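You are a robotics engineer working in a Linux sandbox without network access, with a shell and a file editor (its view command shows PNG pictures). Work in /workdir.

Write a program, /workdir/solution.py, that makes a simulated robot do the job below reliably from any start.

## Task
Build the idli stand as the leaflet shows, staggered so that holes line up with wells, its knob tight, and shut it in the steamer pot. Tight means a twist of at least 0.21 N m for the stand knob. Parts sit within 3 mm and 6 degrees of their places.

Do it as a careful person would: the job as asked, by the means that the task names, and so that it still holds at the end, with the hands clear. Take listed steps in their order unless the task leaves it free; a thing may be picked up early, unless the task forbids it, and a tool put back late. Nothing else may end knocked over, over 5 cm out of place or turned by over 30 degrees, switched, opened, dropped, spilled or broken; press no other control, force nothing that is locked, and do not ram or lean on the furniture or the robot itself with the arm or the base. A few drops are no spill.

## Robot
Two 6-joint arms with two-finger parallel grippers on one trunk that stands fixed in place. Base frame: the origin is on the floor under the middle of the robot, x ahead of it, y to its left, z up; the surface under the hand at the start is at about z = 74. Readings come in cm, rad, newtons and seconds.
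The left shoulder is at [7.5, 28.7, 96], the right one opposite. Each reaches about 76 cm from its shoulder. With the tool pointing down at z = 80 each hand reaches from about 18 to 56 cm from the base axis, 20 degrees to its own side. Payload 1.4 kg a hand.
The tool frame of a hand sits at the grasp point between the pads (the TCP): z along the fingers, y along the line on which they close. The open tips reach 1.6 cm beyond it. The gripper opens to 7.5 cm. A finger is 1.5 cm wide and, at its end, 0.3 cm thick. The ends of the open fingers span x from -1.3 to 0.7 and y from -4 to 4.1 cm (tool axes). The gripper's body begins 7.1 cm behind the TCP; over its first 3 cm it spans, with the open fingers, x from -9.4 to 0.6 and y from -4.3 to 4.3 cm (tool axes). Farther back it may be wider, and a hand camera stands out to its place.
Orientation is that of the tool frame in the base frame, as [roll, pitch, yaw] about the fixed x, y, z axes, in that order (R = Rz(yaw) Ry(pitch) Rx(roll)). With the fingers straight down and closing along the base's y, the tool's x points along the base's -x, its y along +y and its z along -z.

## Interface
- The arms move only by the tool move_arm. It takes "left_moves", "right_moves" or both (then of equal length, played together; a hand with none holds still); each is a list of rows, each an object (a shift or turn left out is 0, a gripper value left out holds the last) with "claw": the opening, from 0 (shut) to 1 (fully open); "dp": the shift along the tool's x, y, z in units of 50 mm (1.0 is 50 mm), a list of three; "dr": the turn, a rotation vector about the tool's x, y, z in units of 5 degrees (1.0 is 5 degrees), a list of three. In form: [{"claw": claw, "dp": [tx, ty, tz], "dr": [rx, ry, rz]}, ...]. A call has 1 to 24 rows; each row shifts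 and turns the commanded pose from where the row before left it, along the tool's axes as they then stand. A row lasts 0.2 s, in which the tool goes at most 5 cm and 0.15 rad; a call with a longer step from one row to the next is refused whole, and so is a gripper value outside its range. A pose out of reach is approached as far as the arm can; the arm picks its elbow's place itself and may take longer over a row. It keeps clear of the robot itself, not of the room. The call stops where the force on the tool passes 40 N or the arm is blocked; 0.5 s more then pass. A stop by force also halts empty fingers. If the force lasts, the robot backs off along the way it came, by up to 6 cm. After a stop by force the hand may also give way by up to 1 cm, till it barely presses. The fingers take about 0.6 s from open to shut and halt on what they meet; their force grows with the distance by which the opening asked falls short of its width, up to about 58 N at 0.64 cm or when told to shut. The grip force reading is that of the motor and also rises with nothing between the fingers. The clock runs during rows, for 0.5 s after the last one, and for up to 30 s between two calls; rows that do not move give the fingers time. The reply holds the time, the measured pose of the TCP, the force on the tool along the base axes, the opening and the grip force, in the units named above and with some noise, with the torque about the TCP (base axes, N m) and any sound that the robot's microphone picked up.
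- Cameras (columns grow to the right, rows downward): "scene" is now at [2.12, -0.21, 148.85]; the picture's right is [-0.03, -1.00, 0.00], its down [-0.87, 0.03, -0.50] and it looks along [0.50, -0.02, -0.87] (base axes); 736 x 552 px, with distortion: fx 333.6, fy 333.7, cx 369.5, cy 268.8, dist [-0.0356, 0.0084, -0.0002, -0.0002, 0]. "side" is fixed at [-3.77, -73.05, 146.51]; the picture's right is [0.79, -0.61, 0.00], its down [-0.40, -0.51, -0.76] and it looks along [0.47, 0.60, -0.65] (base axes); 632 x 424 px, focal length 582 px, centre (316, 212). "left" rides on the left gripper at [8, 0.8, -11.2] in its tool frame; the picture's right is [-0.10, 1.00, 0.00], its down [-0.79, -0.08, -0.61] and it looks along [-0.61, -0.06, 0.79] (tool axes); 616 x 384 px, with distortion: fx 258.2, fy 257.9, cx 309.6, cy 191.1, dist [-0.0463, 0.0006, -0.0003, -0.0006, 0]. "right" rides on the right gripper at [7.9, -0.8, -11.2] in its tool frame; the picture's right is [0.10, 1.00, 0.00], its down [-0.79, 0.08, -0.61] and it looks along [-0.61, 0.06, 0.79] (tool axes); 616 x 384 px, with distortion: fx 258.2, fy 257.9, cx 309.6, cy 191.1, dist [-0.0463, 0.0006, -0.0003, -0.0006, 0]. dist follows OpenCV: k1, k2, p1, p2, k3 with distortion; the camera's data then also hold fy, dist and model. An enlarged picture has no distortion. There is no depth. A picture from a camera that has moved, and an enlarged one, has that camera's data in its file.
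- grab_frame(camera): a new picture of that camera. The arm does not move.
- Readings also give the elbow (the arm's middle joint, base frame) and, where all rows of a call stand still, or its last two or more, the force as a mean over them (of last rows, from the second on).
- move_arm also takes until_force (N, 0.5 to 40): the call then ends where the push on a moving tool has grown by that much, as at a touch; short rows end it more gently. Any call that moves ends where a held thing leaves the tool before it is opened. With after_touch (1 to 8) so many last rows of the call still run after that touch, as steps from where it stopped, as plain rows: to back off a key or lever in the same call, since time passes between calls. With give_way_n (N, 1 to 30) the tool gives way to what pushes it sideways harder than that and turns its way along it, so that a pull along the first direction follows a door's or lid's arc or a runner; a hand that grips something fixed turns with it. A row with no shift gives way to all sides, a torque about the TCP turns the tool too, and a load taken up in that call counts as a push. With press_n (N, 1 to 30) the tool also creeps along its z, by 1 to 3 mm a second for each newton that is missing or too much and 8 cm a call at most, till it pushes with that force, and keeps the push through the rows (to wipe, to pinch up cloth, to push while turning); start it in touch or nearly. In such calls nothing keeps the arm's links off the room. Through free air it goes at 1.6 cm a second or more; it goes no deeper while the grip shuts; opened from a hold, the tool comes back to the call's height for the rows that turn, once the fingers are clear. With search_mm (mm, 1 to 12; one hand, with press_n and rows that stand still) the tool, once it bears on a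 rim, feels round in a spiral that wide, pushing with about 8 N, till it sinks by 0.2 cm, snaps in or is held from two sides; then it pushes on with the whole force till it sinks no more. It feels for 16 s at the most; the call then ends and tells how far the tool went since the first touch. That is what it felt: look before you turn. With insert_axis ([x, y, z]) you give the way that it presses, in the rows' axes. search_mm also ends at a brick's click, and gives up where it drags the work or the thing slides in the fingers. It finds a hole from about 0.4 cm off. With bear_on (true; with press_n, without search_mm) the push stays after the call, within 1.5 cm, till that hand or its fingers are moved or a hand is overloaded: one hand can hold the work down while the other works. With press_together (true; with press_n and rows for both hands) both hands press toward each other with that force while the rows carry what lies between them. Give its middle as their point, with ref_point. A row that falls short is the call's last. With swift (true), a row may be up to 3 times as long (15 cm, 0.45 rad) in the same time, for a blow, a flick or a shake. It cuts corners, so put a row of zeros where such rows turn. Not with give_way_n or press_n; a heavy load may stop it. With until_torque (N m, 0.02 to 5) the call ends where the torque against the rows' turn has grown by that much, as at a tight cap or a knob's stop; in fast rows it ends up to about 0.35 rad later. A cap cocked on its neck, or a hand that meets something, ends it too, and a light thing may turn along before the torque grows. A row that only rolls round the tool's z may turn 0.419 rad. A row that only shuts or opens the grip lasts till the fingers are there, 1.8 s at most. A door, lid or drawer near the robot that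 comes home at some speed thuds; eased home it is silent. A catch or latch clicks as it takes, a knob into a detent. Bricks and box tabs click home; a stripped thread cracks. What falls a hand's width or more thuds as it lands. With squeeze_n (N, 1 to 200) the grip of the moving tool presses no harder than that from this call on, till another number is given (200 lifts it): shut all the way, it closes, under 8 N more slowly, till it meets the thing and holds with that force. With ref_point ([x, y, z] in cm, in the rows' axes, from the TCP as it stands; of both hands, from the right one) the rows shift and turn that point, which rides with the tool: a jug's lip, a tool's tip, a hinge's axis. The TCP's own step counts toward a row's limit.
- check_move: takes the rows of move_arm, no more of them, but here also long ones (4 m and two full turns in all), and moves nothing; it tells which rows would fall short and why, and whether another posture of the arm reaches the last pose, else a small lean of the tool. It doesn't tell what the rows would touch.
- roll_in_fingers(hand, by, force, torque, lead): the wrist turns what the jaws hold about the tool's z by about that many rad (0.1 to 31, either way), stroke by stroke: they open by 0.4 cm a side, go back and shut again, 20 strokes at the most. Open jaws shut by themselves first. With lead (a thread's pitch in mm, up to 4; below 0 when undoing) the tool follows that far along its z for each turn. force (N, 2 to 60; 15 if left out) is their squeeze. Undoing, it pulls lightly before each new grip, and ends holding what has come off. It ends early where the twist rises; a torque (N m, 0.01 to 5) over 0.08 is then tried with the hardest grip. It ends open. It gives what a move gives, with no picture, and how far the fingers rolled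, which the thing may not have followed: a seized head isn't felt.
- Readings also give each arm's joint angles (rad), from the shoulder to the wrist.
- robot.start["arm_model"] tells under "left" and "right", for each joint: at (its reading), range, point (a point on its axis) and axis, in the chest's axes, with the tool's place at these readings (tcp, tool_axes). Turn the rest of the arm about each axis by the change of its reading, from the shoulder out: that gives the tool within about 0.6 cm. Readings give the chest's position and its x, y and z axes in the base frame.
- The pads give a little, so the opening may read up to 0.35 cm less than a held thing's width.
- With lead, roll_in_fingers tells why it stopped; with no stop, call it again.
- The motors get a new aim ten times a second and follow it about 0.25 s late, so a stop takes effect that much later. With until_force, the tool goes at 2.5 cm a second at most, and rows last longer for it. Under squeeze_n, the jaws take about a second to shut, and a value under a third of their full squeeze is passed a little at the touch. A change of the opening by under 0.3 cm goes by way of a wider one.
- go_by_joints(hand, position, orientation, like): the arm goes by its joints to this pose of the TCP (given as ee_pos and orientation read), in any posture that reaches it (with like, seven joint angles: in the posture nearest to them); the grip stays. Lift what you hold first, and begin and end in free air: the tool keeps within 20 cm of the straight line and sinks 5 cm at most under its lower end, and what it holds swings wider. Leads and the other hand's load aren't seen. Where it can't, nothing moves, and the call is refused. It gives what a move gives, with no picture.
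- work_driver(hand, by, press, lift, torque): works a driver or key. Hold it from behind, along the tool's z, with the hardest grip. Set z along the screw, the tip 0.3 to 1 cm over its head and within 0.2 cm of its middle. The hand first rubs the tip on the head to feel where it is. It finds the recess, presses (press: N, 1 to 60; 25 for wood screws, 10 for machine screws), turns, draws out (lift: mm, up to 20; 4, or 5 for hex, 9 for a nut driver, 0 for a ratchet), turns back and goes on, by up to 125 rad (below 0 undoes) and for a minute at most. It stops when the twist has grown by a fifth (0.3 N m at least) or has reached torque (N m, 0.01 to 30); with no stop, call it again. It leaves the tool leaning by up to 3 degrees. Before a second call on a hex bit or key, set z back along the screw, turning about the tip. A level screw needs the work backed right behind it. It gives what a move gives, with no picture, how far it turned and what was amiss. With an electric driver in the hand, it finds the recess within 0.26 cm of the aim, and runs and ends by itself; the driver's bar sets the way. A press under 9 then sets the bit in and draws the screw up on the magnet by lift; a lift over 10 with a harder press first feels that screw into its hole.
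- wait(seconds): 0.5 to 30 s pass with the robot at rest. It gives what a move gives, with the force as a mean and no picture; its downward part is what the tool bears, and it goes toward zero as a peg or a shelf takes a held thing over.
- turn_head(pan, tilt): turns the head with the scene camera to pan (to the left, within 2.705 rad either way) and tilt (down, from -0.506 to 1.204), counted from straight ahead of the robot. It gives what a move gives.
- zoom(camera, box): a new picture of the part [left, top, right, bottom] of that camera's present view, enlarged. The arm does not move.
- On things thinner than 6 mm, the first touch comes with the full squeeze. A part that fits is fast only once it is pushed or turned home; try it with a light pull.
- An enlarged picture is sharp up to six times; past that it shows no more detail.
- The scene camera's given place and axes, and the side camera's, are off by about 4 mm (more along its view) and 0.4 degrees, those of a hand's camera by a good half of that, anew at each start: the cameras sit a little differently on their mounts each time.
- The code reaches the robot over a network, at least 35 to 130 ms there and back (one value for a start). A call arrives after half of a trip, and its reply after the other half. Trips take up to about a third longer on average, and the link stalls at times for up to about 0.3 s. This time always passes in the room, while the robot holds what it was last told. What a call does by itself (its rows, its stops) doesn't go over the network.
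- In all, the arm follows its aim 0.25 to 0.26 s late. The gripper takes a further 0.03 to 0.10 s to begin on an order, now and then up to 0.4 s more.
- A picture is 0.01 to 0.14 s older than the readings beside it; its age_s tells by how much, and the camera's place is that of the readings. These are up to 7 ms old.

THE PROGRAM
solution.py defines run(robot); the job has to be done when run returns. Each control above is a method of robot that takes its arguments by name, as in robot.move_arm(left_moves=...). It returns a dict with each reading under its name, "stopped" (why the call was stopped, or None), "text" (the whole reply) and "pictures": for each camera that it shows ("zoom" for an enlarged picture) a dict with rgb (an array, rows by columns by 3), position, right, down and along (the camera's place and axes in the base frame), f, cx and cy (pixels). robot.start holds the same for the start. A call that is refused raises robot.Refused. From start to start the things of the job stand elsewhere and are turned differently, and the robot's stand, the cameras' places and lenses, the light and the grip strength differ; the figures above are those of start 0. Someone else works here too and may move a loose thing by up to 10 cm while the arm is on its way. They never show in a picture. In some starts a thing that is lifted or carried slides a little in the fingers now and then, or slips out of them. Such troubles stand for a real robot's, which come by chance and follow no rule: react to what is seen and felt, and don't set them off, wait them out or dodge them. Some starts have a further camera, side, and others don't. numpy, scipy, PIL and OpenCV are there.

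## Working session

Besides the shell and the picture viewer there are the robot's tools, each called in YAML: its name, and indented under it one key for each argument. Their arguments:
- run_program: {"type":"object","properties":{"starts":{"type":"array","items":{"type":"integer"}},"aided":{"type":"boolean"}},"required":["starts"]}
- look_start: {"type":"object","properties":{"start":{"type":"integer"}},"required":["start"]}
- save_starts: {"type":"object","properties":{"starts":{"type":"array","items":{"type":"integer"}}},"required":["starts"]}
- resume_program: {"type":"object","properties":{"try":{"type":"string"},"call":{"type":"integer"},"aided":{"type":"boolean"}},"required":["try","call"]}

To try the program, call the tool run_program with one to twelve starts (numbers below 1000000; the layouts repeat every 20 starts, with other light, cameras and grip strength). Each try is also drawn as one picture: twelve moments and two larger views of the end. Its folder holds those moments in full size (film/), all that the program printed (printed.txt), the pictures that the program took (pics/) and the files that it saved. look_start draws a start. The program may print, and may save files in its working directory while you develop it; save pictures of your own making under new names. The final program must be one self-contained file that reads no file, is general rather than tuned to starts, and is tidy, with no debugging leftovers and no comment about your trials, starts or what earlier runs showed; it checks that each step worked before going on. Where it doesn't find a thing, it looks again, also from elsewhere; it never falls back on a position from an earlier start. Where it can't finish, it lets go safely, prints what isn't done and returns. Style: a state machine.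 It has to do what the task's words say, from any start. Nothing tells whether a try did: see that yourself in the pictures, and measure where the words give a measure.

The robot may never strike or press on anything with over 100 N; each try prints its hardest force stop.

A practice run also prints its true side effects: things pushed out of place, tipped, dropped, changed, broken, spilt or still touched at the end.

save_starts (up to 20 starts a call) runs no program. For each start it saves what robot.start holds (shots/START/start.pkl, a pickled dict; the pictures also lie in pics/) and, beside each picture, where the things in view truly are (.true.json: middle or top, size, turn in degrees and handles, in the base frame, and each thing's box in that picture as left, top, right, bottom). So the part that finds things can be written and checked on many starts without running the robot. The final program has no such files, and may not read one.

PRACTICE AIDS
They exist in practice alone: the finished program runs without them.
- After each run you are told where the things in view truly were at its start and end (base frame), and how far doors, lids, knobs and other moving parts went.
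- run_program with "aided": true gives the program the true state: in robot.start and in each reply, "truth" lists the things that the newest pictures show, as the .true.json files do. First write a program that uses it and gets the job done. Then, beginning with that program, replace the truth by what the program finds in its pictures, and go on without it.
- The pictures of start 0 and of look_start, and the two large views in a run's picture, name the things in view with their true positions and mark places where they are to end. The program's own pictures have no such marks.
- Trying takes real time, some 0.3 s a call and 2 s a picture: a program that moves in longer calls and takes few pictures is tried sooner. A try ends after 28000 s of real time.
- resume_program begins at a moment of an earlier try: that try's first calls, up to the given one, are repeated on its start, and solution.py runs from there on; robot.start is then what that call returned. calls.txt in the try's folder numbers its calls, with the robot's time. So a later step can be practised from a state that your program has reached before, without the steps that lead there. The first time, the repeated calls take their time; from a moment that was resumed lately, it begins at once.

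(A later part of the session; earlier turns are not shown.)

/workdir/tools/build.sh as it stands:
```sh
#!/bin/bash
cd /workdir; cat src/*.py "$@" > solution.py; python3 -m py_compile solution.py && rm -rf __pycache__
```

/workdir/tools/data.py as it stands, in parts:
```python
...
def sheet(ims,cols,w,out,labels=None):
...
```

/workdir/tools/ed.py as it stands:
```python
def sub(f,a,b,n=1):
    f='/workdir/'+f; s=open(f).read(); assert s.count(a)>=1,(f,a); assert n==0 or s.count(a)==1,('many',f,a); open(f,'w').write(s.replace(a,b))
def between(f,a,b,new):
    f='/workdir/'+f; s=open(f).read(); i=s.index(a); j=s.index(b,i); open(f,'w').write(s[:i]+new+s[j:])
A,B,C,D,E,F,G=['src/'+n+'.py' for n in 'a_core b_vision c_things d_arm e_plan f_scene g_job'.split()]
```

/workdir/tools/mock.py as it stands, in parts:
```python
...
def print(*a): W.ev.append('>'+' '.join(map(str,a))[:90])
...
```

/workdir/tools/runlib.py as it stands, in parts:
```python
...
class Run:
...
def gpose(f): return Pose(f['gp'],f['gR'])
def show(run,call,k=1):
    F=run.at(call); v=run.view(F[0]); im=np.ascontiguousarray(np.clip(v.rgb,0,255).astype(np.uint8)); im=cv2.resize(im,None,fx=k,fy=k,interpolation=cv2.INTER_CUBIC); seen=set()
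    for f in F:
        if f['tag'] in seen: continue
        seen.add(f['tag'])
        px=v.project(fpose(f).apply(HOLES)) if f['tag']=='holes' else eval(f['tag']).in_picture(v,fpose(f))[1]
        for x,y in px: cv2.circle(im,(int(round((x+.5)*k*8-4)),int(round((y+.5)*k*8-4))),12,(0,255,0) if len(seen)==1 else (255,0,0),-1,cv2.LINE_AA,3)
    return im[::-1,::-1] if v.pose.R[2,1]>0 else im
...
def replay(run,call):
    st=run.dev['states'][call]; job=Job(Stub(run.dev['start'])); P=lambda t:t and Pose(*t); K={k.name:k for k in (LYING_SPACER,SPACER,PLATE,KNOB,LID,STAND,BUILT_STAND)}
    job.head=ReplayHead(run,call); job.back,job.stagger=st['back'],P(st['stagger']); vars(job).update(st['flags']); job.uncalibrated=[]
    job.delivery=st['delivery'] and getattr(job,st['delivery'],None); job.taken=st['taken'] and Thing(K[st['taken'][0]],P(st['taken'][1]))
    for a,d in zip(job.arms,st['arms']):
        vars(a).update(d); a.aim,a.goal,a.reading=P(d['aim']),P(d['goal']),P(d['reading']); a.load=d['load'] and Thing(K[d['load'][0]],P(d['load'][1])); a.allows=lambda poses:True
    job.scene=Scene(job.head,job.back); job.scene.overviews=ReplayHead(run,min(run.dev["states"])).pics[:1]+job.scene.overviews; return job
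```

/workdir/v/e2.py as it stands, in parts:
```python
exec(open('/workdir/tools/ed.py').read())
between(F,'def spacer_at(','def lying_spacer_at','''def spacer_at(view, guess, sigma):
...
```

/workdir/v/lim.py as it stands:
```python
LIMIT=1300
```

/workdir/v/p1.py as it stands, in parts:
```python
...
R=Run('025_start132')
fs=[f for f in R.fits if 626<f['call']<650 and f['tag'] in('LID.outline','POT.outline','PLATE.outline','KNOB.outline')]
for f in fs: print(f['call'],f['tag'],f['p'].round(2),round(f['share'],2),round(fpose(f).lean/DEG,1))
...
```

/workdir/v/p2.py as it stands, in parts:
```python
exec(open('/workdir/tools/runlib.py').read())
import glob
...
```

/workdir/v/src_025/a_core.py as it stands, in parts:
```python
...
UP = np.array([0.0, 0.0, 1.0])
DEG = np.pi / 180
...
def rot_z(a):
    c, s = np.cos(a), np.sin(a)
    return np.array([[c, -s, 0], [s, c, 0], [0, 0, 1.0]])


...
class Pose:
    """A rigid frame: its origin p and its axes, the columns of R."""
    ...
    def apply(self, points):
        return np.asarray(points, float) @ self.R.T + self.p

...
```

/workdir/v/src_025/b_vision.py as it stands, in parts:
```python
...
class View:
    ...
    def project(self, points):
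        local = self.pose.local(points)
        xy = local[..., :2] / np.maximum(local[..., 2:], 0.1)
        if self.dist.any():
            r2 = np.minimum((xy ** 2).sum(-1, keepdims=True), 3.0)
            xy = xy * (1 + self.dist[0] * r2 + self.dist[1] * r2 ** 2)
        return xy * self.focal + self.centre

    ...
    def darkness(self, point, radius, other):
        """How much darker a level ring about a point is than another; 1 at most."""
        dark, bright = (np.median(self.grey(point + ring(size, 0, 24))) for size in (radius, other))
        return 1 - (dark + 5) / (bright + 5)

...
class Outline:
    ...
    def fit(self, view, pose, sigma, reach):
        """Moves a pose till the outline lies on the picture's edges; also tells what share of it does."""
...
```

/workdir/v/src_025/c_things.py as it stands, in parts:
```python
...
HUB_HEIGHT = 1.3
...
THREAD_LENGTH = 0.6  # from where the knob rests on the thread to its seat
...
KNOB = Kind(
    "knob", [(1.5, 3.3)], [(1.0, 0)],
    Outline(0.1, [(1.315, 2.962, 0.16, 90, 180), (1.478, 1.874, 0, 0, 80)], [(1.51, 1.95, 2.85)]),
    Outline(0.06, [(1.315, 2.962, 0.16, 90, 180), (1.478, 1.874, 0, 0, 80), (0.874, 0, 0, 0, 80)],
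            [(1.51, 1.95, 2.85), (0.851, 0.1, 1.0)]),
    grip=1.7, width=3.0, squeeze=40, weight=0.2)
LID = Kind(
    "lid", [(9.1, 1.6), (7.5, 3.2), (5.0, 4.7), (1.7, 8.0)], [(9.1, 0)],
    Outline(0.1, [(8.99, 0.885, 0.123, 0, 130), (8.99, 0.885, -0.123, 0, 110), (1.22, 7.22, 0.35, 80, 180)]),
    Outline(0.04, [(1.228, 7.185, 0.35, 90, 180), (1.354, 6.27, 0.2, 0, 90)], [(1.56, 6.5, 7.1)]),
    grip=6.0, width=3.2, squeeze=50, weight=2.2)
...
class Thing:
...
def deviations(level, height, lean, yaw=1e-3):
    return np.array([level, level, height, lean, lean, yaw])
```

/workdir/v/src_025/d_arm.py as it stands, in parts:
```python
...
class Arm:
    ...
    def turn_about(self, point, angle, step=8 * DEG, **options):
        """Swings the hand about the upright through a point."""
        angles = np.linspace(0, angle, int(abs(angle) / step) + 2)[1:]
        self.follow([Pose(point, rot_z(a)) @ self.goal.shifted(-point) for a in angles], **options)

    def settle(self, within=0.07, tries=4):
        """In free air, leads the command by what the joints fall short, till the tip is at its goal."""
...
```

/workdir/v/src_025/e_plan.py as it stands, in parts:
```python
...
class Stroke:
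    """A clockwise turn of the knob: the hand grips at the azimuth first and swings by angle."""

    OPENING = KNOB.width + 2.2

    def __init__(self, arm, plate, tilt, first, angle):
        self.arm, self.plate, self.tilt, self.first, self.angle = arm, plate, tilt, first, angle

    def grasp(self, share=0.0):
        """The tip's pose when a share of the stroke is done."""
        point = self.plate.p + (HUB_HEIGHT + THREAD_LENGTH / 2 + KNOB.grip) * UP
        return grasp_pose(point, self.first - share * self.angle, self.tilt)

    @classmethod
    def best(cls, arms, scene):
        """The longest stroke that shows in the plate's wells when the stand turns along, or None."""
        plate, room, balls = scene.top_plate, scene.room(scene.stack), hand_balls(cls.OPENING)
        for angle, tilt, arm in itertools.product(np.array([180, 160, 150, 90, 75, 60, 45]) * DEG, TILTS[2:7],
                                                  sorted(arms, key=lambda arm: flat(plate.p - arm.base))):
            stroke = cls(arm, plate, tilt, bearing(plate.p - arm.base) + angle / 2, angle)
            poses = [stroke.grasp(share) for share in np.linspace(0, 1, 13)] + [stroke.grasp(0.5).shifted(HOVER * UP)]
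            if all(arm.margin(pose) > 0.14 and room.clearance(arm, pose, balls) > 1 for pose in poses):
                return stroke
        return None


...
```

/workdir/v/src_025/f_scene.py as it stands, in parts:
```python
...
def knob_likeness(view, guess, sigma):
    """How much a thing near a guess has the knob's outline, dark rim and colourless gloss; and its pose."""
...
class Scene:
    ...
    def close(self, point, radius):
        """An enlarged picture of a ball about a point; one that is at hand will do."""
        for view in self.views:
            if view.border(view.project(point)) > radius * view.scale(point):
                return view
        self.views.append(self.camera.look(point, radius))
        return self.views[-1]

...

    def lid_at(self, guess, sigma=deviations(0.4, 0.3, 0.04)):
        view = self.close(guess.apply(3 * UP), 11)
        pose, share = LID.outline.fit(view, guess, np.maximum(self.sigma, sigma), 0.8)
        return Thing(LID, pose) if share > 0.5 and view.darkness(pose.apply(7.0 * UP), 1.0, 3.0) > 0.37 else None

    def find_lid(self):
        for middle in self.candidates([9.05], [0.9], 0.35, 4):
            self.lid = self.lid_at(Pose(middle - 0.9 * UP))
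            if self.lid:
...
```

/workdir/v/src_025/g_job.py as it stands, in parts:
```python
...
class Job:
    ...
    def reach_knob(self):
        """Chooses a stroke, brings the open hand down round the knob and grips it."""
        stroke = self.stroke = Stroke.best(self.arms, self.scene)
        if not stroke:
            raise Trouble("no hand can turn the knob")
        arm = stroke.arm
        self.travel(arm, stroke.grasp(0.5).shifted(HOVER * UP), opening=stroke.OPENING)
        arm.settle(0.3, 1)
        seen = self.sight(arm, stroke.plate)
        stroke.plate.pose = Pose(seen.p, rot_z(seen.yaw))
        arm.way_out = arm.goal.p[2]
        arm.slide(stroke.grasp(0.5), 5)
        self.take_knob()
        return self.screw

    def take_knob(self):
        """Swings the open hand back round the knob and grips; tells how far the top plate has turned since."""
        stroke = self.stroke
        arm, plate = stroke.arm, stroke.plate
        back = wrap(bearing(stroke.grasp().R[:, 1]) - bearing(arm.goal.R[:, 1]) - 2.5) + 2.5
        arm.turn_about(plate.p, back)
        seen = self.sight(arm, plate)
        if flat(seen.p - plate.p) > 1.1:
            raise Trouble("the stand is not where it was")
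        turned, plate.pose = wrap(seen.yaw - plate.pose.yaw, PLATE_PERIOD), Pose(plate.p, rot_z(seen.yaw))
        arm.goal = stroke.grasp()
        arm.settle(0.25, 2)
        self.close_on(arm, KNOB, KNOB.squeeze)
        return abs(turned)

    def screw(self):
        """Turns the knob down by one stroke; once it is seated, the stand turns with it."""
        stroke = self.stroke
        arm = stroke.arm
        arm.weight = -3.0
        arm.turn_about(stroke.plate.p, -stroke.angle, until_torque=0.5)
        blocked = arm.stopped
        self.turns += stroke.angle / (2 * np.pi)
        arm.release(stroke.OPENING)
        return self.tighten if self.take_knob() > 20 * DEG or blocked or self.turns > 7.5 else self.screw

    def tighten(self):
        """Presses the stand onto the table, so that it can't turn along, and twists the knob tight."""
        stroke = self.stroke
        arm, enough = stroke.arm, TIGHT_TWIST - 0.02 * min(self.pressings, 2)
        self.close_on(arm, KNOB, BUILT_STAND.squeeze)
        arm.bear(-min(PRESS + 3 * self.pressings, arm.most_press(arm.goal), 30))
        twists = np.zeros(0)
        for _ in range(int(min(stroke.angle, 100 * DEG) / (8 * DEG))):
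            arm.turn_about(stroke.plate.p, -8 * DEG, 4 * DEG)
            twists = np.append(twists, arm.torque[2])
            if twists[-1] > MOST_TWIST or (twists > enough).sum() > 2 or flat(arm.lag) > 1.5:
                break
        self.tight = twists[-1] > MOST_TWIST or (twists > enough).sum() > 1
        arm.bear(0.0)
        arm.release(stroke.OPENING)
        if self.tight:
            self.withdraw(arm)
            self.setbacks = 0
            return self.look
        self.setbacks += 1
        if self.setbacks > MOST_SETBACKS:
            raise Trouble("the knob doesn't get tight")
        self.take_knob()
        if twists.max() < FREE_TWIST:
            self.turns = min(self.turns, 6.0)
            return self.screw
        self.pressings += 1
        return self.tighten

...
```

```bash
cd /workdir && cat src/d_arm.py
```

```text
# ---------------------------------------------------------------- the arms

FULL_OPENING = 7.5
STIFFNESS = np.array([8000, 8000, 8000, 1000, 1000, 1000])  # N cm to the rad
STICTION = np.array([2.5, 5.5, 3.5, 4.3, 3.8, 3.5]) / 1000  # how far friction keeps a joint behind its command
TIP = np.array([0.7, 0.0, 1.6])  # between the fingers' foremost corners, in the TCP's frame

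# Joint offsets, base shift, camera shift, camera turn and the give of four joints under gravity.
ERROR_MEAN = np.r_[np.zeros(15), np.array([0.2, 0.3, 0.5, 0.1]) * DEG]
ERROR_SIGMA = np.r_[np.array([0.7, 1, 1, 4, 3, 4]) * DEG, 1.5, 1, 1, [0.3] * 3,
                    [0.3 * DEG] * 3, np.array([0.2, 0.5, 0.4, 0.3]) * DEG]


class Arm:
    """One arm with its gripper and camera. Poses given to it are those of the fingers' tip.

    load is the thing that it holds, with its pose in the tip's frame; way_out is the pose to which
    it has to withdraw before it may go anywhere else.
    """

    def __init__(self, robot, side):
        self.robot, self.side = robot, side
        start = robot.start
        axis = start["arm_model"][side]["point"][0]
        self.base = np.array([axis[0], axis[1], 0.0]) + start["chest position"]
        self.error = ERROR_MEAN.copy()
        self.take_readings(start)
        self.aim, self.goal = self.reading, self.pose
        self.trim = np.zeros(6)
        self.weight = 0.0
        self.load = self.way_out = None
        self.parked = self.adrift = self.shaking = False
        self.mount = self.reading.inverse() @ picture_pose(start["pictures"][side])
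        self.lens = View(start["pictures"][side], Pose(np.zeros(3)))

    def take_readings(self, reply):
        turn = Rotation.from_euler("xyz", reply[self.side + "_orientation"])
        self.reading = Pose(reply[self.side + "_ee_pos"], turn.as_matrix())
        self.opening = reply[self.side + "_gripper_width"]
        self.angles = list(reply[self.side + "_joint angles"])
        self.torque = np.array(reply[self.side + "_wrist_torque"])
        self.stopped = reply["stopped"] or ("out of reach" if "out of reach" in reply["text"] else None)

    # From the motors' readings to true poses and back.

    @staticmethod
    def joint_errors(q, error):
        fore = q[1] + q[2]
        hand = np.sin(fore + q[3]) * np.cos(q[4])
        elbow = 0.98 * np.sin(fore) - 0.24 * np.cos(fore) + 0.3 * hand
        loads = np.array([1.3 * np.sin(q[1]) + elbow, elbow, hand, np.sin(q[4])])
        return error[:6] + np.r_[0, loads * error[15:], 0]

    def true_tcp(self, reading, error):
        q = arm_joints(self.base, reading)
        return arm_frames(self.base + error[6:9], q + self.joint_errors(q, error))[-1]

    def true_mount(self, error):
        return self.mount.nudged(error[9:15])

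    def camera_pose(self, reading, error):
        return self.true_tcp(reading, error) @ self.true_mount(error)

    def joints_for(self, pose):
        """The motors' angles that bring the tip to a pose."""
        q = arm_joints(self.base + self.error[6:9], pose @ Pose(-TIP))
        return q - self.joint_errors(q - self.error[:6], self.error)

    def margin(self, pose):
        """How far the nearest joint stays from its end at a pose; below 0 out of reach."""
        q = self.joints_for(pose)
        return min((q - JOINT_LOW).min(), (JOINT_HIGH - q).min())

    @property
    def pose(self):
        return self.true_tcp(self.reading, self.error) @ Pose(TIP)

    @property
    def eye(self):
        """The camera's pose in the tip's frame."""
        return Pose(-TIP) @ self.true_mount(self.error)

    # Moving.

    def aim_for(self, pose, weight, ways=0.0):
        """The command for a pose, led by what the soft joints give to a weight and to friction.

        ways tells for each joint, from -1 to 1, which way it is turning.
        """
        q = self.joints_for(pose.nudged(self.trim))
        shoulder, elbow, pitch, wrist, tcp = arm_frames(self.base, q)
        hinges = [(shoulder, 1), (elbow, 1), (pitch, 1), (pitch, 0), (wrist, 2)]
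        lift = [np.cross(frame.R[:, axis], tcp.apply(TIP) - frame.p)[2] for frame, axis in hinges]
        return arm_frames(self.base, q + ways * STICTION + weight * np.r_[0, lift] / STIFFNESS)[-1]

    def rows_through(self, aims):
        steps = [last.inverse() @ aim for last, aim in zip([self.aim] + aims, aims)]
        return [{"dp": (step.p / 5).tolist(), "dr": (to_rotvec(step.R) / (5 * DEG)).tolist()} for step in steps]

    def allows(self, poses):
        """Asks the robot whether the arm can pass through the poses."""
        rows = self.rows_through([self.aim_for(pose, self.weight) for pose in poses[::-len(poses) // 20][::-1]])
        return "fall short" not in self.robot.check_move(**{self.side + "_moves": rows})["text"]

    def send(self, rows, **options):
        self.take_readings(self.robot.move_arm(**{self.side + "_moves": rows}, **options))
        self.parked, self.shaking = False, True
        lost = self.load if self.load and self.opening < max(self.load.kind.width - 0.9, 0.15) else None
        if lost:
            self.load, self.weight = None, 0.0
        if self.stopped:
            self.goal, self.trim, self.weight, self.adrift = self.pose, np.zeros(6), max(self.weight, 0.0), True
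            self.aim = self.aim_for(self.goal, self.weight)
        if lost:
            raise Trouble(f"the {lost.kind.name} has slipped out of the fingers")
        if self.stopped and "until_torque" not in options:
            raise Trouble(f"the {self.side} arm was stopped: {self.stopped}")

    def realign(self):
        """After a stop the robot's own aim is not known; in free air this sets it anew."""
        angles = Rotation.from_matrix(self.aim.R).as_euler("xyz")
        self.take_readings(self.robot.go_by_joints(hand=self.side, position=self.aim.p.tolist(),
                                                   orientation=angles.tolist(), like=self.angles))
        self.adrift = False

    def follow(self, poses, opening=None, stride=4.8, **options):
        """Passes through the poses, one to a row, or in more rows where the command's step exceeds the stride."""
        aims, angles, ways = [], arm_joints(self.base, self.reading), np.zeros(6)
        for pose in poses:
            before, angles = angles, self.joints_for(pose)
            ways = np.clip(ways + (angles - before) / 0.002, -1, 1)
            last = aims[-1] if aims else self.aim
            twist = self.aim_for(pose, self.weight, ways).twist_from(last)
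            count = int(max(np.linalg.norm(twist[:3]) / stride, np.linalg.norm(twist[3:]) / 0.145)) + 1
            aims += [last.nudged(twist * (k + 1) / count) for k in range(count)]
        self.goal = poses[-1]
        for first in range(0, len(aims), 24):
            rows = self.rows_through(aims[first:first + 24])
            self.aim = aims[first:first + 24][-1]
            if opening is not None:
                rows[0]["claw"] = opening / FULL_OPENING
            self.send(rows, **options)
            if self.stopped:
                return

    def slide(self, to, speed=8.0, **options):
        """Goes straight to a pose, at a speed in cm a second."""
        twist = to.twist_from(self.goal)
        length = max(np.linalg.norm(twist[:3]), 25 * np.linalg.norm(twist[3:]))
        count = int(length / (0.2 * speed)) + 1
        self.follow([self.goal.nudged(twist * (k + 1) / count) for k in range(count)], **options)

    @property
    def lag(self):
        """The twist from where the tip is to where it should be."""
        return self.goal.twist_from(self.pose)

    def turn_about(self, point, angle, step=8 * DEG, **options):
        """Swings the hand about the upright through a point."""
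        angles = np.linspace(0, angle, int(abs(angle) / step) + 2)[1:]
        self.follow([Pose(point, rot_z(a)) @ self.goal.shifted(-point) for a in angles], **options)

    def settle(self, within=0.07, tries=4):
        """In free air, leads the command by what the joints fall short, till the tip is at its goal."""
        for _ in range(tries):
            miss = np.linalg.norm(self.lag[:3] * [1, 1, 0.5])
            if miss < within:
                break
            if miss > 2.5:
                raise Trouble(f"something holds the {self.side} arm back")
            self.trim = self.trim + (0.5 if miss < 0.25 else 0.9) * self.lag
            self.follow([self.goal] * 2)

    def sink(self, pose, heights, axis=UP):
        """Comes down through some heights over a pose, in free air up to the last, learning from each step."""
        for height in heights:
            self.trim = self.trim + np.clip(0.4 * self.lag, -0.5, 0.5)
            self.slide(pose.shifted(height * axis), 5)

    def bear(self, weight):
        """Takes up a weight in newtons where the hand is; below 0 it presses down."""
        for step in np.linspace(self.weight, weight, int(np.ceil(abs(weight - self.weight) / 7.5)) + 1)[1:]:
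            slight, self.weight = abs(step - self.weight) < 0.5, step
            if not slight:
                self.follow([self.goal], stride=0.8)

    def most_press(self, pose):
        """The hardest push at a pose whose command lies near enough not to be taken for a blocked arm."""
        slack = self.aim_for(pose, 0.0).p - self.aim_for(pose, -20.0).p
        return 20.0 * 10.5 / np.linalg.norm(slack)

    def grip(self, opening, **options):
        self.send([{"claw": opening / FULL_OPENING}, {}], **options)

    def release(self, opening):
        """Opens the fingers, if need be again after a stop."""
        self.load, self.weight = None, 0.0
        for _ in range(3):
            with contextlib.suppress(Trouble):
                self.follow([self.goal] * 3, opening)
            if self.opening > opening - 0.5:
                return
        raise Trouble(f"the {self.side} fingers don't open")

    @property
    def load_pose(self):
        return self.pose @ self.load.pose

    def tip_for(self, pose):
        """The tip's pose that brings the load to a pose."""
        return pose @ self.load.pose.inverse()

    # Looking.

    def look(self, point, radius):
        """An enlarged view of a ball about a point, taken once the hand has come to rest."""
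        if self.shaking:
            time.sleep(0.3)
            self.shaking = False
        self.lens.pose = self.camera_pose(self.reading, self.error)
        picture = take_picture(self.robot, self.side, self.lens, point, radius)
        self.reading = picture_pose(picture) @ self.mount.inverse()
        return View(picture, self.camera_pose(self.reading, self.error))

    def calibrate(self, sightings):
        """Fits the arm's errors to pairs of a reading and the camera's true pose."""
        noise = np.r_[[0.1] * 3, [0.15 * DEG] * 3]

        def misfit(error):
            misses = [self.camera_pose(reading, error).twist_from(seen) / noise for reading, seen in sightings]
            return np.r_[np.concatenate(misses), (error - ERROR_MEAN) / ERROR_SIGMA]

        fit = least_squares(misfit, self.error, x_scale=ERROR_SIGMA, loss="soft_l1", f_scale=2.0)
        self.error = fit.x
        self.goal = self.true_tcp(self.aim, self.error) @ Pose(TIP)
        return np.abs(fit.fun[:6 * len(sightings)]).reshape(-1, 6).max(1)


def take_picture(robot, camera, lens, point=None, radius=None):
    if point is None:
        return robot.grab_frame(camera=camera)["pictures"][camera]
    half = np.clip(radius * lens.scale(point), lens.size[1] / 12, lens.size[1] / 2) * lens.size / lens.size[1]
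    middle = np.clip(lens.project(point), half, lens.size - half)
    box = np.r_[middle - half, middle + half]
    return robot.zoom(camera=camera, box=[int(round(v)) for v in box])["pictures"]["zoom"]


class Head:
    """The scene camera; level is the correction that its given pose needs."""

    def __init__(self, robot):
        self.robot = robot
        self.level = Pose(np.zeros(3))
        self.lens = View(robot.start["pictures"]["scene"], picture_pose(robot.start["pictures"]["scene"]))

    def look(self, point=None, radius=None):
        picture = take_picture(self.robot, "scene", self.lens, point, radius)
        view = View(picture, self.level @ picture_pose(picture))
        if point is None:
            self.lens = view
        return view

    def correct(self, by):
        self.level = by @ self.level
        self.lens.pose = by @ self.lens.pose
```

```bash
cd /workdir && cat > v/e1.py <<'E'
exec(open('/workdir/tools/ed.py').read())
sub(F,'''    def lid_at(self, guess, sigma=deviations(0.4, 0.3, 0.04)):
        view = self.close(guess.apply(3 * UP), 11)
        pose, share = LID.outline.fit(view, guess, np.maximum(self.sigma, sigma), 0.8)
        return Thing(LID, pose) if share > 0.5 and view.darkness(pose.apply(7.0 * UP), 1.0, 3.0) > 0.37 else None
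''','''    def lid_at(self, guess, sigma=deviations(0.4, 0.3, 0.04)):
        """The lid near a guess, or None. Its rim is like the pot's, so its dark knob has to show as well."""
        view = self.close(guess.apply(3 * UP), 11)
        pose, share = LID.outline.fit(view, guess, np.maximum(self.sigma, sigma), 0.8)
        found = (share > 0.5 and view.darkness(pose.apply(7.0 * UP), 1.0, 3.0) > 0.33
                 and LID.handle.fit(view, pose, deviations(0.2, 0.1, 0.002), 0.4)[1] > 0.45)
        return Thing(LID, pose) if found else None
''')
sub(E,'''    """A clockwise turn of the knob: the hand grips at the azimuth first and swings by angle."""
''','''    """A clockwise turn of the knob: the hand grips at the azimuth first and swings by angle.

    The stand creeps as its knob is turned: plate is where it began and axis where it was last seen.
    """
''')
sub(E,'''        self.arm, self.plate, self.tilt, self.first, self.angle = arm, plate, tilt, first, angle
''','''        self.arm, self.plate, self.tilt, self.first, self.angle = arm, plate, tilt, first, angle
        self.axis = plate.p
''')
sub(E,"point = self.plate.p + (HUB_HEIGHT + THREAD_LENGTH / 2 + KNOB.grip) * UP","point = self.axis + (HUB_HEIGHT + THREAD_LENGTH / 2 + KNOB.grip) * UP")
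sub(G,'''        stroke.plate.pose = Pose(seen.p, rot_z(seen.yaw))
''','''        stroke.axis = (stroke.axis + seen.p) / 2
        stroke.plate.pose = Pose(stroke.axis, rot_z(seen.yaw))
''')
sub(G,'''        arm.goal = stroke.grasp()
        arm.settle(0.25, 2)
''','''        stroke.axis = seen.p
        arm.goal = stroke.grasp()
        arm.settle(0.25, 2)
''')
sub(G,'''        """Turns the knob down by one stroke; once it is seated, the stand turns with it."""''','''        """Turns the knob down by one stroke that also draws the stand back; once seated, the stand turns with it."""''')
sub(G,"arm.turn_about(stroke.plate.p, -stroke.angle, until_torque=0.5)","arm.turn_about((stroke.axis + stroke.plate.p) / 2, -stroke.angle, until_torque=0.5)")
sub(G,"arm.turn_about(stroke.plate.p, -8 * DEG, 4 * DEG)","arm.turn_about(stroke.axis, -8 * DEG, 4 * DEG)")
E
python3 v/e1.py; awk '/== put_in_pot call 645/{f=1} f{print}' runs/025_start136/log.txt | grep -v "slide\|settle" | cut -c1-170 | sed -n 12,45p; echo ------121; grep -n "out of reach" -B14 -A12 runs/025_start121/log.txt | cut -c1-330 | grep -v "fit " | head -50
```

```text
    track True [ 55.03 -21.95  89.73] yaw -39 lean 0.1 
    bear 0.0 657 [ 55.09 -22.14  90.83] lag [ 0.11 -0.09  0.13 -0.06 -0.1  -0.06] F [ 1.7  0.5 -0.2] T [-0.02  0.15 -0.04]
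    release 658 opening 4.53 [ 55.21 -22.25  90.86] lag [-0.01  0.02  0.1  -0.07 -0.05 -0.  ] F [-1.   0.8 -0.1] T [ 0.01  0.02 -0.02]
== look call 659 t 816 real 2162 cpu 55
    state at call 660
    scene tiers 0 top_spacer False covered True plates 0 spacers 0 knob True
       lid [ 55.21 -22.13  88.23] yaw 0 lean 0.1
       knob [ 44.47 -41.16  74.2 ] yaw -0 lean 0.0
== pick call 677 t 820 real 2197 cpu 59
    lid [ 55.21 -22.13  88.23] right [49.66  9.09 94.23  0.01 32.97] -> set_aside
      fit LID.handle pic 679 moved [0.2  1.06 0.5 ] lean 0.1 yaw 0 share 0.31
== recover call 679 t 829 real 2202 cpu 59 the lid is not where it was
    bear 0.0 679 [ 54.91 -22.12  97.44] lag [ 0.15 -0.04 -0.21  0.14  0.09 -0.16] F [3.1 1.5 1.1] T [-0.01  0.03 -0.01]
    release 680 opening 6.22 [ 55.01 -22.16  97.33] lag [ 0.04 -0.01 -0.1  -0.22  0.19  0.11] F [-2.3  0.1 -2.1] T [-0.05  0.   -0.01]
== look call 680 t 831 real 2204 cpu 59
    state at call 681
    scene tiers 4 top_spacer False covered False plates 0 spacers 0 knob False
       stand [ 55.14 -21.97  74.4 ] yaw 0 lean 0.0
       plate [ 55.13 -21.97  87.91] yaw -39 lean 0.1
       knob [ 55.14 -21.96  89.09] yaw -0 lean 0.0
       lid [ 41.9  -38.65  73.99] yaw 0 lean 0.3
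== pick call 690 t 835 real 2221 cpu 61
    built stand [ 55.14 -21.97  89.2 ] right [49.81  9.32 91.1  29.97 49.  ] -> put_in_pot
      fit KNOB.handle pic 692 moved [ 0.03 -0.09 -0.26] lean 0.0 yaw -39 share 0.80
    sight built stand [ 55.16 -22.06  88.94] off [ 0.03 -0.09 -0.26] 
    grip 695 opening 2.81 [ 55.26 -22.1   90.83] lag [-0.06  0.07  0.01 -0.11  0.17  0.33] F [-0.5  0.7  0. ] T [0.   0.   0.06]
    bear 6.3 696 [ 55.32 -21.98  91.02] lag [-0.12 -0.04 -0.18 -0.06  0.44 -0.14] F [-2.9 -0.6 -8. ] T [ 0.01 -0.1   0.01]
== put_in_pot call 696 t 848 real 2238 cpu 61
      fit PLATE.outline pic 701 moved [-0.13  0.07  0.05] lean 0.4 yaw -39 share 0.73
      fit PLATE.outline pic 701 moved [-0.14  0.07  0.06] lean 0.5 yaw -39 share 0.73
    track True [ 54.89 -21.91  89.7 ] yaw -39 lean 0.4 
      fit PLATE.outline pic 707 moved [-0.03  0.14  0.02] lean 0.2 yaw -39 share 0.73
      fit PLATE.outline pic 707 moved [-0.04  0.14  0.02] lean 0.2 yaw -39 share 0.73
    track True [ 55.02 -21.9   89.79] yaw -39 lean 0.2 
------121
435-    bear 0.0 428 [ 44.97 -13.94  88.17] lag [-0.09  0.05  0.08  0.12  0.09  0.  ] F [-0.7 -0.8  1.3] T [0.   0.05 0.  ]
436-    release 429 opening 3.28 [ 44.71 -13.73  87.91] lag [ 0.17 -0.15  0.33 -0.4  -0.26 -0.13] F [ 2.5 -2.   0.2] T [ 0.01 -0.02  0.  ]
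437-    slide 430 [ 44.9  -13.76  93.65] lag [-0.02 -0.13  0.26 -0.15 -0.12  0.04] F [-7.3  6.2 -4. ] T [-0.06 -0.08  0.04]
438-== look call 430 t 429 real 1044 cpu 40
439-    state at call 432
440-    scene tiers 4 top_spacer False covered False plates 0 spacers 0 knob True
441-       plate [ 45.16 -13.8   87.46] yaw -10 lean 0.0
442-== pick call 444 t 436 real 1076 cpu 44
443-    knob [ 21.44 -30.71  74.2 ] left [ 62.67 -75.75  75.9  -14.99  46.99] -> thread
444-    settle 446 [ 21.35 -30.91  79.25] lag [ 0.09  0.17 -0.35  0.32 -0.04  0.09] F [-0.6  0.4  1.4] T [0.08 0.   0.06] trim [0. 0. 0.]
446-    sight knob [ 21.29 -31.2   74.75] off [-0.15 -0.48  0.56] 
447-    slide 448 [ 21.33 -31.25  77.43] lag [-0.04  0.04  0.02 -0.13  0.21 -0.11] F [ 1.7 -7.1 -1.2] T [ 0.11  0.04 -0.08]
448-    slide 449 [ 21.46 -31.21  76.41] lag [-0.18 -0.01  0.04  0.04  0.05 -0.23] F [-0.2  0.4  2.6] T [ 0.09 -0.01 -0.01]
449:  ! 450 move_arm None ["left hand out of reach, approached as far as the arm can: row 1 (row 1: the arm would meet the robot's body; short by 0.5 cm and 0.0 rad)"]
450:== recover call 450 t 453 real 1096 cpu 44 the left arm was stopped: out of reach
451-    bear 0.0 450 [ 21.38 -31.23  76.46] lag [0. 0. 0. 0. 0. 0.] F [0.7 0.4 1.4] T [ 0.02 -0.01 -0.01]
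452-    release 451 opening 5.96 [ 21.45 -31.19  76.44] lag [-0.06 -0.04  0.02 -0.12 -0.19  0.1 ] F [-0.9  2.   0.9] T [-0.05  0.01  0.05]
453-    slide 452 [ 21.34 -30.9   78.65] lag [ 0.04 -0.33  0.81 -0.81 -0.25  0.01] F [-0.4  1.9 -3.5] T [-0.09 -0.07 -0.05]
454-== look call 452 t 455 real 1100 cpu 44
455-    state at call 455
456-    scene tiers 4 top_spacer False covered False plates 0 spacers 0 knob True
457-       plate [ 45.16 -13.8   87.46] yaw -10 lean 0.0
458-  ! 467 check_move None ["left hand would fall short: row 18, 19 (row 18: the arm would meet the robot's body; short by 1.3 cm and 0.0 rad; no clear posture reaches the last pose from here; it does with the tool turned by [-0.175, 0.122, -0.14] rad about the base axes)"]
459-== pick call 468 t 465 real 1141 cpu 48
460-    knob [ 21.44 -30.71  74.2 ] right [ 15.45  -1.66  75.9  -90.99  24.99] -> thread
461-    settle 469 [ 21.64 -30.58  78.9 ] lag [-0.19  0.13  0.    0.31  0.21  0.39] F [0.6 0.9 2. ] T [-0.02  0.02 -0.04] trim [0. 0. 0.]
```

```bash
cd /workdir && echo ---123; grep -n "== search" -B16 -A22 runs/025_start123/log.txt | cut -c1-170 | grep -v "fit "; echo ---153;  grep -n "not where it was" -B12 -A14 runs/025_start153/log.txt | cut -c1-170
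```

```text
---123
441-    track True [48.22  3.73 92.7 ] yaw -76 lean 0.1 
442-    rod [48.21  3.67 90.3 ] off [ 0.  0. -0.] [ 49.58 -31.69  93.8  -37.13  34.43] 
443-    lined [0.03 0.01 2.4 ]
444-    slide 461 [48.22  3.89 92.66] lag [-0.07  0.03 -0.08  0.13  0.22  0.23] F [ 1.2 -0.1  1. ] T [0.03 0.04 0.05]
445-    slide 462 [48.26  3.9  91.94] lag [-0.11  0.02 -0.01  0.09  0.12 -0.21] F [ 6.9 -3.4  2.4] T [0.04 0.08 0.  ]
446-    slide 463 [48.03  3.78 90.65] lag [ 0.12  0.14 -0.07  0.12  0.22  0.29] F [-4.3  2.3 -1.7] T [ 0.   -0.01 -0.05]
447-    slide 464 [48.13  3.94 89.99] lag [ 0.02 -0.02 -0.11  0.19  0.05 -0.04] F [ 1.1 -1.   1.1] T [ 0.04  0.06 -0.02]
448-    slip_on True [-0.02  0.02 -1.39]
449-    slide 465 [48.11  3.78 88.89] lag [ 0.03  0.14 -0.21  0.15  0.14  0.07] F [ 1.5 -1.2  0.4] T [-0.02  0.07 -0.02]
450-    bear 0.0 466 [48.11  3.83 88.58] lag [0.04 0.09 0.1  0.19 0.05 0.13] F [ 3.4 -1.3  1.9] T [0.04 0.02 0.  ]
451-    release 467 opening 3.34 [47.94  3.99 88.5 ] lag [ 0.21 -0.07  0.18 -0.31 -0.28 -0.16] F [ 2.6 -1.2  0.3] T [-0.05  0.02 -0.01]
452-    slide 468 [47.95  4.02 93.51] lag [ 0.2  -0.1   0.29 -0.04 -0.18 -0.11] F [-1.7  1.3 -2.4] T [-0.06 -0.07 -0.01]
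453-== look call 468 t 437 real 1115 cpu 44
454-    state at call 469
455-    scene tiers 4 top_spacer False covered False plates 0 spacers 0 knob False
456-       plate [48.18  3.64 87.53] yaw 44 lean 0.1
457:== search call 482 t 443 real 1141 cpu 45
458-    scene tiers 4 top_spacer False covered False plates 0 spacers 0 knob False
459-       plate [48.18  3.64 87.53] yaw 44 lean 0.1
460-    scene tiers 4 top_spacer False covered False plates 0 spacers 0 knob False
461-       plate [48.18  3.64 87.53] yaw 44 lean 0.1
462-    scene tiers 4 top_spacer False covered False plates 0 spacers 0 knob False
463-       plate [48.18  3.64 87.53] yaw 44 lean 0.1
464-    scene tiers 4 top_spacer False covered False plates 0 spacers 0 knob False
465-       plate [48.18  3.64 87.53] yaw 44 lean 0.1
466-    scene tiers 4 top_spacer False covered False plates 0 spacers 0 knob False
467-       plate [48.18  3.64 87.53] yaw 44 lean 0.1
468-    scene tiers 4 top_spacer False covered False plates 0 spacers 0 knob True
469-       plate [48.18  3.64 87.53] yaw 44 lean 0.1
470-       knob [37.8   3.38 74.2 ] yaw 0 lean 0.0
471-== pick call 522 t 472 real 1220 cpu 48
472-    knob [37.8   3.38 74.2 ] left [ 41.5  -39.89  75.9   29.98  47.01] -> thread
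473-    settle 523 [37.67  3.32 78.8 ] lag [ 0.16  0.06  0.1   0.17  0.18 -0.15] F [-0.3  0.6  1.1] T [0.03 0.07 0.01] trim [0. 0. 0.]
475-    sight knob [37.82  3.42 74.03] off [ 0.02  0.04 -0.17] 
476-    slide 525 [37.72  3.6  76.69] lag [ 0.13 -0.17  0.04 -0.2  -0.12  0.16] F [-0.3 -0.7  1.2] T [0.05 0.02 0.02]
477-    slide 526 [37.81  3.49 75.77] lag [ 0.03 -0.07 -0.04  0.15 -0.05 -0.09] F [-0.8 -0.1  1.3] T [ 0.08  0.02 -0.02]
478-    settle 526 [37.81  3.49 75.77] lag [ 0.03 -0.07 -0.04  0.15 -0.05 -0.09] F [-0.8 -0.1  1.3] T [ 0.08  0.02 -0.02] trim [ 0.07 -0.04  0.05]
479-    grip 527 opening 2.83 [37.82  3.45 75.72] lag [ 0.03 -0.03  0.01  0.2   0.06 -0.22] F [-0.7 -0.7  0.2] T [ 0.04  0.03 -0.02]
---153
476-    grip 512 opening 2.82 [ 26.72 -17.94  75.48] lag [-0.1   0.09  0.    0.3   0.28 -0.02] F [ 0.2  0.6 -0.6] T [0.05 0.01 0.01]
477-    bear 0.2 512 [ 26.72 -17.94  75.48] lag [-0.1   0.09  0.    0.3   0.28 -0.02] F [ 0.2  0.6 -0.6] T [0.05 0.01 0.01]
478-== thread call 512 t 486 real 1156 cpu 52
479-    slide 513 [ 26.64 -17.89  78.61] lag [-0.02  0.03 -0.13  0.08  0.01 -0.1 ] F [ 0.6 -0.2 -4.6] T [ 0.02 -0.08  0.02]
480-    settle 514 [48.98 -4.6  94.22] lag [ 0.2   0.04 -0.02  0.08 -0.26 -0.24] F [-4.4 -3.1 -1.8] T [ 0.05 -0.04 -0.01] trim [0. 0. 0.]
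481-      fit ROD_IN_HUB pic 515 moved [-0.01 -0.15 -0.25] lean 0.1 yaw -0 share 0.38
482-      fit KNOB.handle pic 516 moved [ 0.14 -0.04  0.06] lean 0.5 yaw -15 share 0.78
483-      fit KNOB.handle pic 516 moved [ 0.14 -0.06  0.07] lean 1.0 yaw -15 share 0.76
484-    track True [49.21 -4.35 92.61] yaw -15 lean 0.5 
485-    rod [49.29 -4.44 90.09] off [ 0.   -0.18 -0.21] [50.1  30.5  94.2  15.24 24.96] 
486-    slide 517 [48.95 -4.74 94.04] lag [ 0.06 -0.01  0.16  0.02  0.05 -0.12] F [ 2.1  1.6 -1. ] T [ 0.02 -0.03 -0.05]
487-      fit ROD_IN_HUB pic 518 moved [-0.28 -0.75  0.47] lean 0.0 yaw 0 share 0.25
488:== recover call 518 t 493 real 1172 cpu 52 the stand is not where it was
489-== look call 518 t 493 real 1172 cpu 52
490-    state at call 519
491-    scene tiers 4 top_spacer False covered False plates 0 spacers 0 knob False
492-       plate [49.36 -4.26 87.41] yaw -3 lean 0.2
493-== thread call 529 t 499 real 1198 cpu 54
494-    settle 530 [49.06 -4.66 93.87] lag [-0.02  0.14  0.26  0.09 -0.49 -0.3 ] F [9.1 6.2 3.4] T [-0.09  0.07 -0.06] trim [0. 0. 0.]
495-      fit ROD_IN_HUB pic 531 moved [-0.15 -0.1  -0.06] lean 0.2 yaw 0 share 0.40
496-      fit KNOB.handle pic 532 moved [-0.   -0.01  0.01] lean 0.5 yaw -15 share 0.74
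497-      fit KNOB.handle pic 532 moved [-0.   -0.01  0.01] lean 0.5 yaw -15 share 0.75
498-    track True [49.2  -4.38 92.23] yaw -15 lean 0.5 
499-    rod [49.18 -4.38 90.2 ] off [-0.11 -0.13 -0.1 ] [50.   30.61 94.14 15.13 25.09] 
500-    lined [0.06 0.05 2.04]
501-    slide 533 [48.94 -4.72 92.91] lag [-0.04  0.02  0.11  0.06  0.24  0.05] F [4.7 1.8 1.3] T [-0.02  0.05  0.02]
502-    slide 534 [48.92 -4.63 92.5 ] lag [-0.02 -0.07 -0.12 -0.08  0.08 -0.27] F [-2.1 -2.1 -0.4] T [ 0.02  0.   -0.01]
```

```bash
cd /workdir && tools/build.sh v/lim.py tools/spy.py; cat tools/lib.py | head -12; cat > v/p5.py <<'E'
exec(open('/workdir/tools/runlib.py').read())
R=Run('025_start153'); ims=[show(R,c) for c in (515,518,531)]
R=Run('025_start123'); 
for f in R.fits:
    if 469<f['call']<483 and f['tag']=='KNOB.outline': print(f['call'],f['p'].round(1),round(f['share'],2),round(knob_likeness(R.view(f),gpose(f),f['sigma'])[0],2))
j=replay(R,469); v=j.scene.chart.views[2]; p=v.project(np.array([37.8,3.4,76])); ims.append(cv2.getRectSubPix(v.rgb,(200,130),tuple(map(float,p))))
sheet(ims,2,700,'v/p5.png')
import glob
S=[]
for d in sorted(glob.glob('runs/02[2345]*/dev.pkl')):
    R=Run(d.split('/')[1]); s=[round(f['share'],2) for f in R.fits if f['tag']=='ROD_IN_HUB']
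    if s: S.append(s)
print(S)
E
python3 v/p5.py
```

```text
import sys,pickle,glob,json,numpy as np
exec(''.join(open(f).read() for f in sorted(glob.glob('/workdir/src/*.py'))))
np.set_printoptions(precision=2,suppress=True,linewidth=200)
View.inside=lambda v,p,m=2: v.border(p)>=m
476 [48.2  3.6 89.1] 0.0 -1.81
479 [31.8 53.7 74.2] 0.37 -0.05
480 [ 32.8 -38.2  74.2] 0.0 0.11
481 [16.8 50.4 74.2] 0.37 0.66
481 [20.9 51.5 74.2] 0.33 0.52
482 [26.4 26.3 74.2] 0.43 -0.21
[[np.float64(0.55)], [np.float64(0.63)], [np.float64(0.55), np.float64(0.56), np.float64(0.54)], [np.float64(0.56)], [np.float64(0.88)], [np.float64(0.65)], [np.float64(0.71)], [np.float64(0.41)], [np.float64(0.58), np.float64(0.59), np.float64(0.85)], [np.float64(0.64), np.float64(0.57), np.float64(0.58)], [np.float64(0.36)], [np.float64(0.59), np.float64(0.55)], [np.float64(0.42), np.float64(0.44), np.float64(0.46)], [np.float64(0.79)], [np.float64(0.67), np.float64(0.67)], [np.float64(0.59), np.float64(0.61)], [np.float64(0.59), np.float64(0.59)], [np.float64(0.88), np.float64(0.83), np.float64(0.83), np.float64(0.84)], [np.float64(0.59), np.float64(0.62)], [np.float64(0.83), np.float64(0.83), np.float64(0.84), np.float64(0.85)], [np.float64(0.49), np.float64(0.5)], [np.float64(0.78), np.float64(0.74), np.float64(0.75)], [np.float64(0.38), np.float64(0.25), np.float64(0.4)]]
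```

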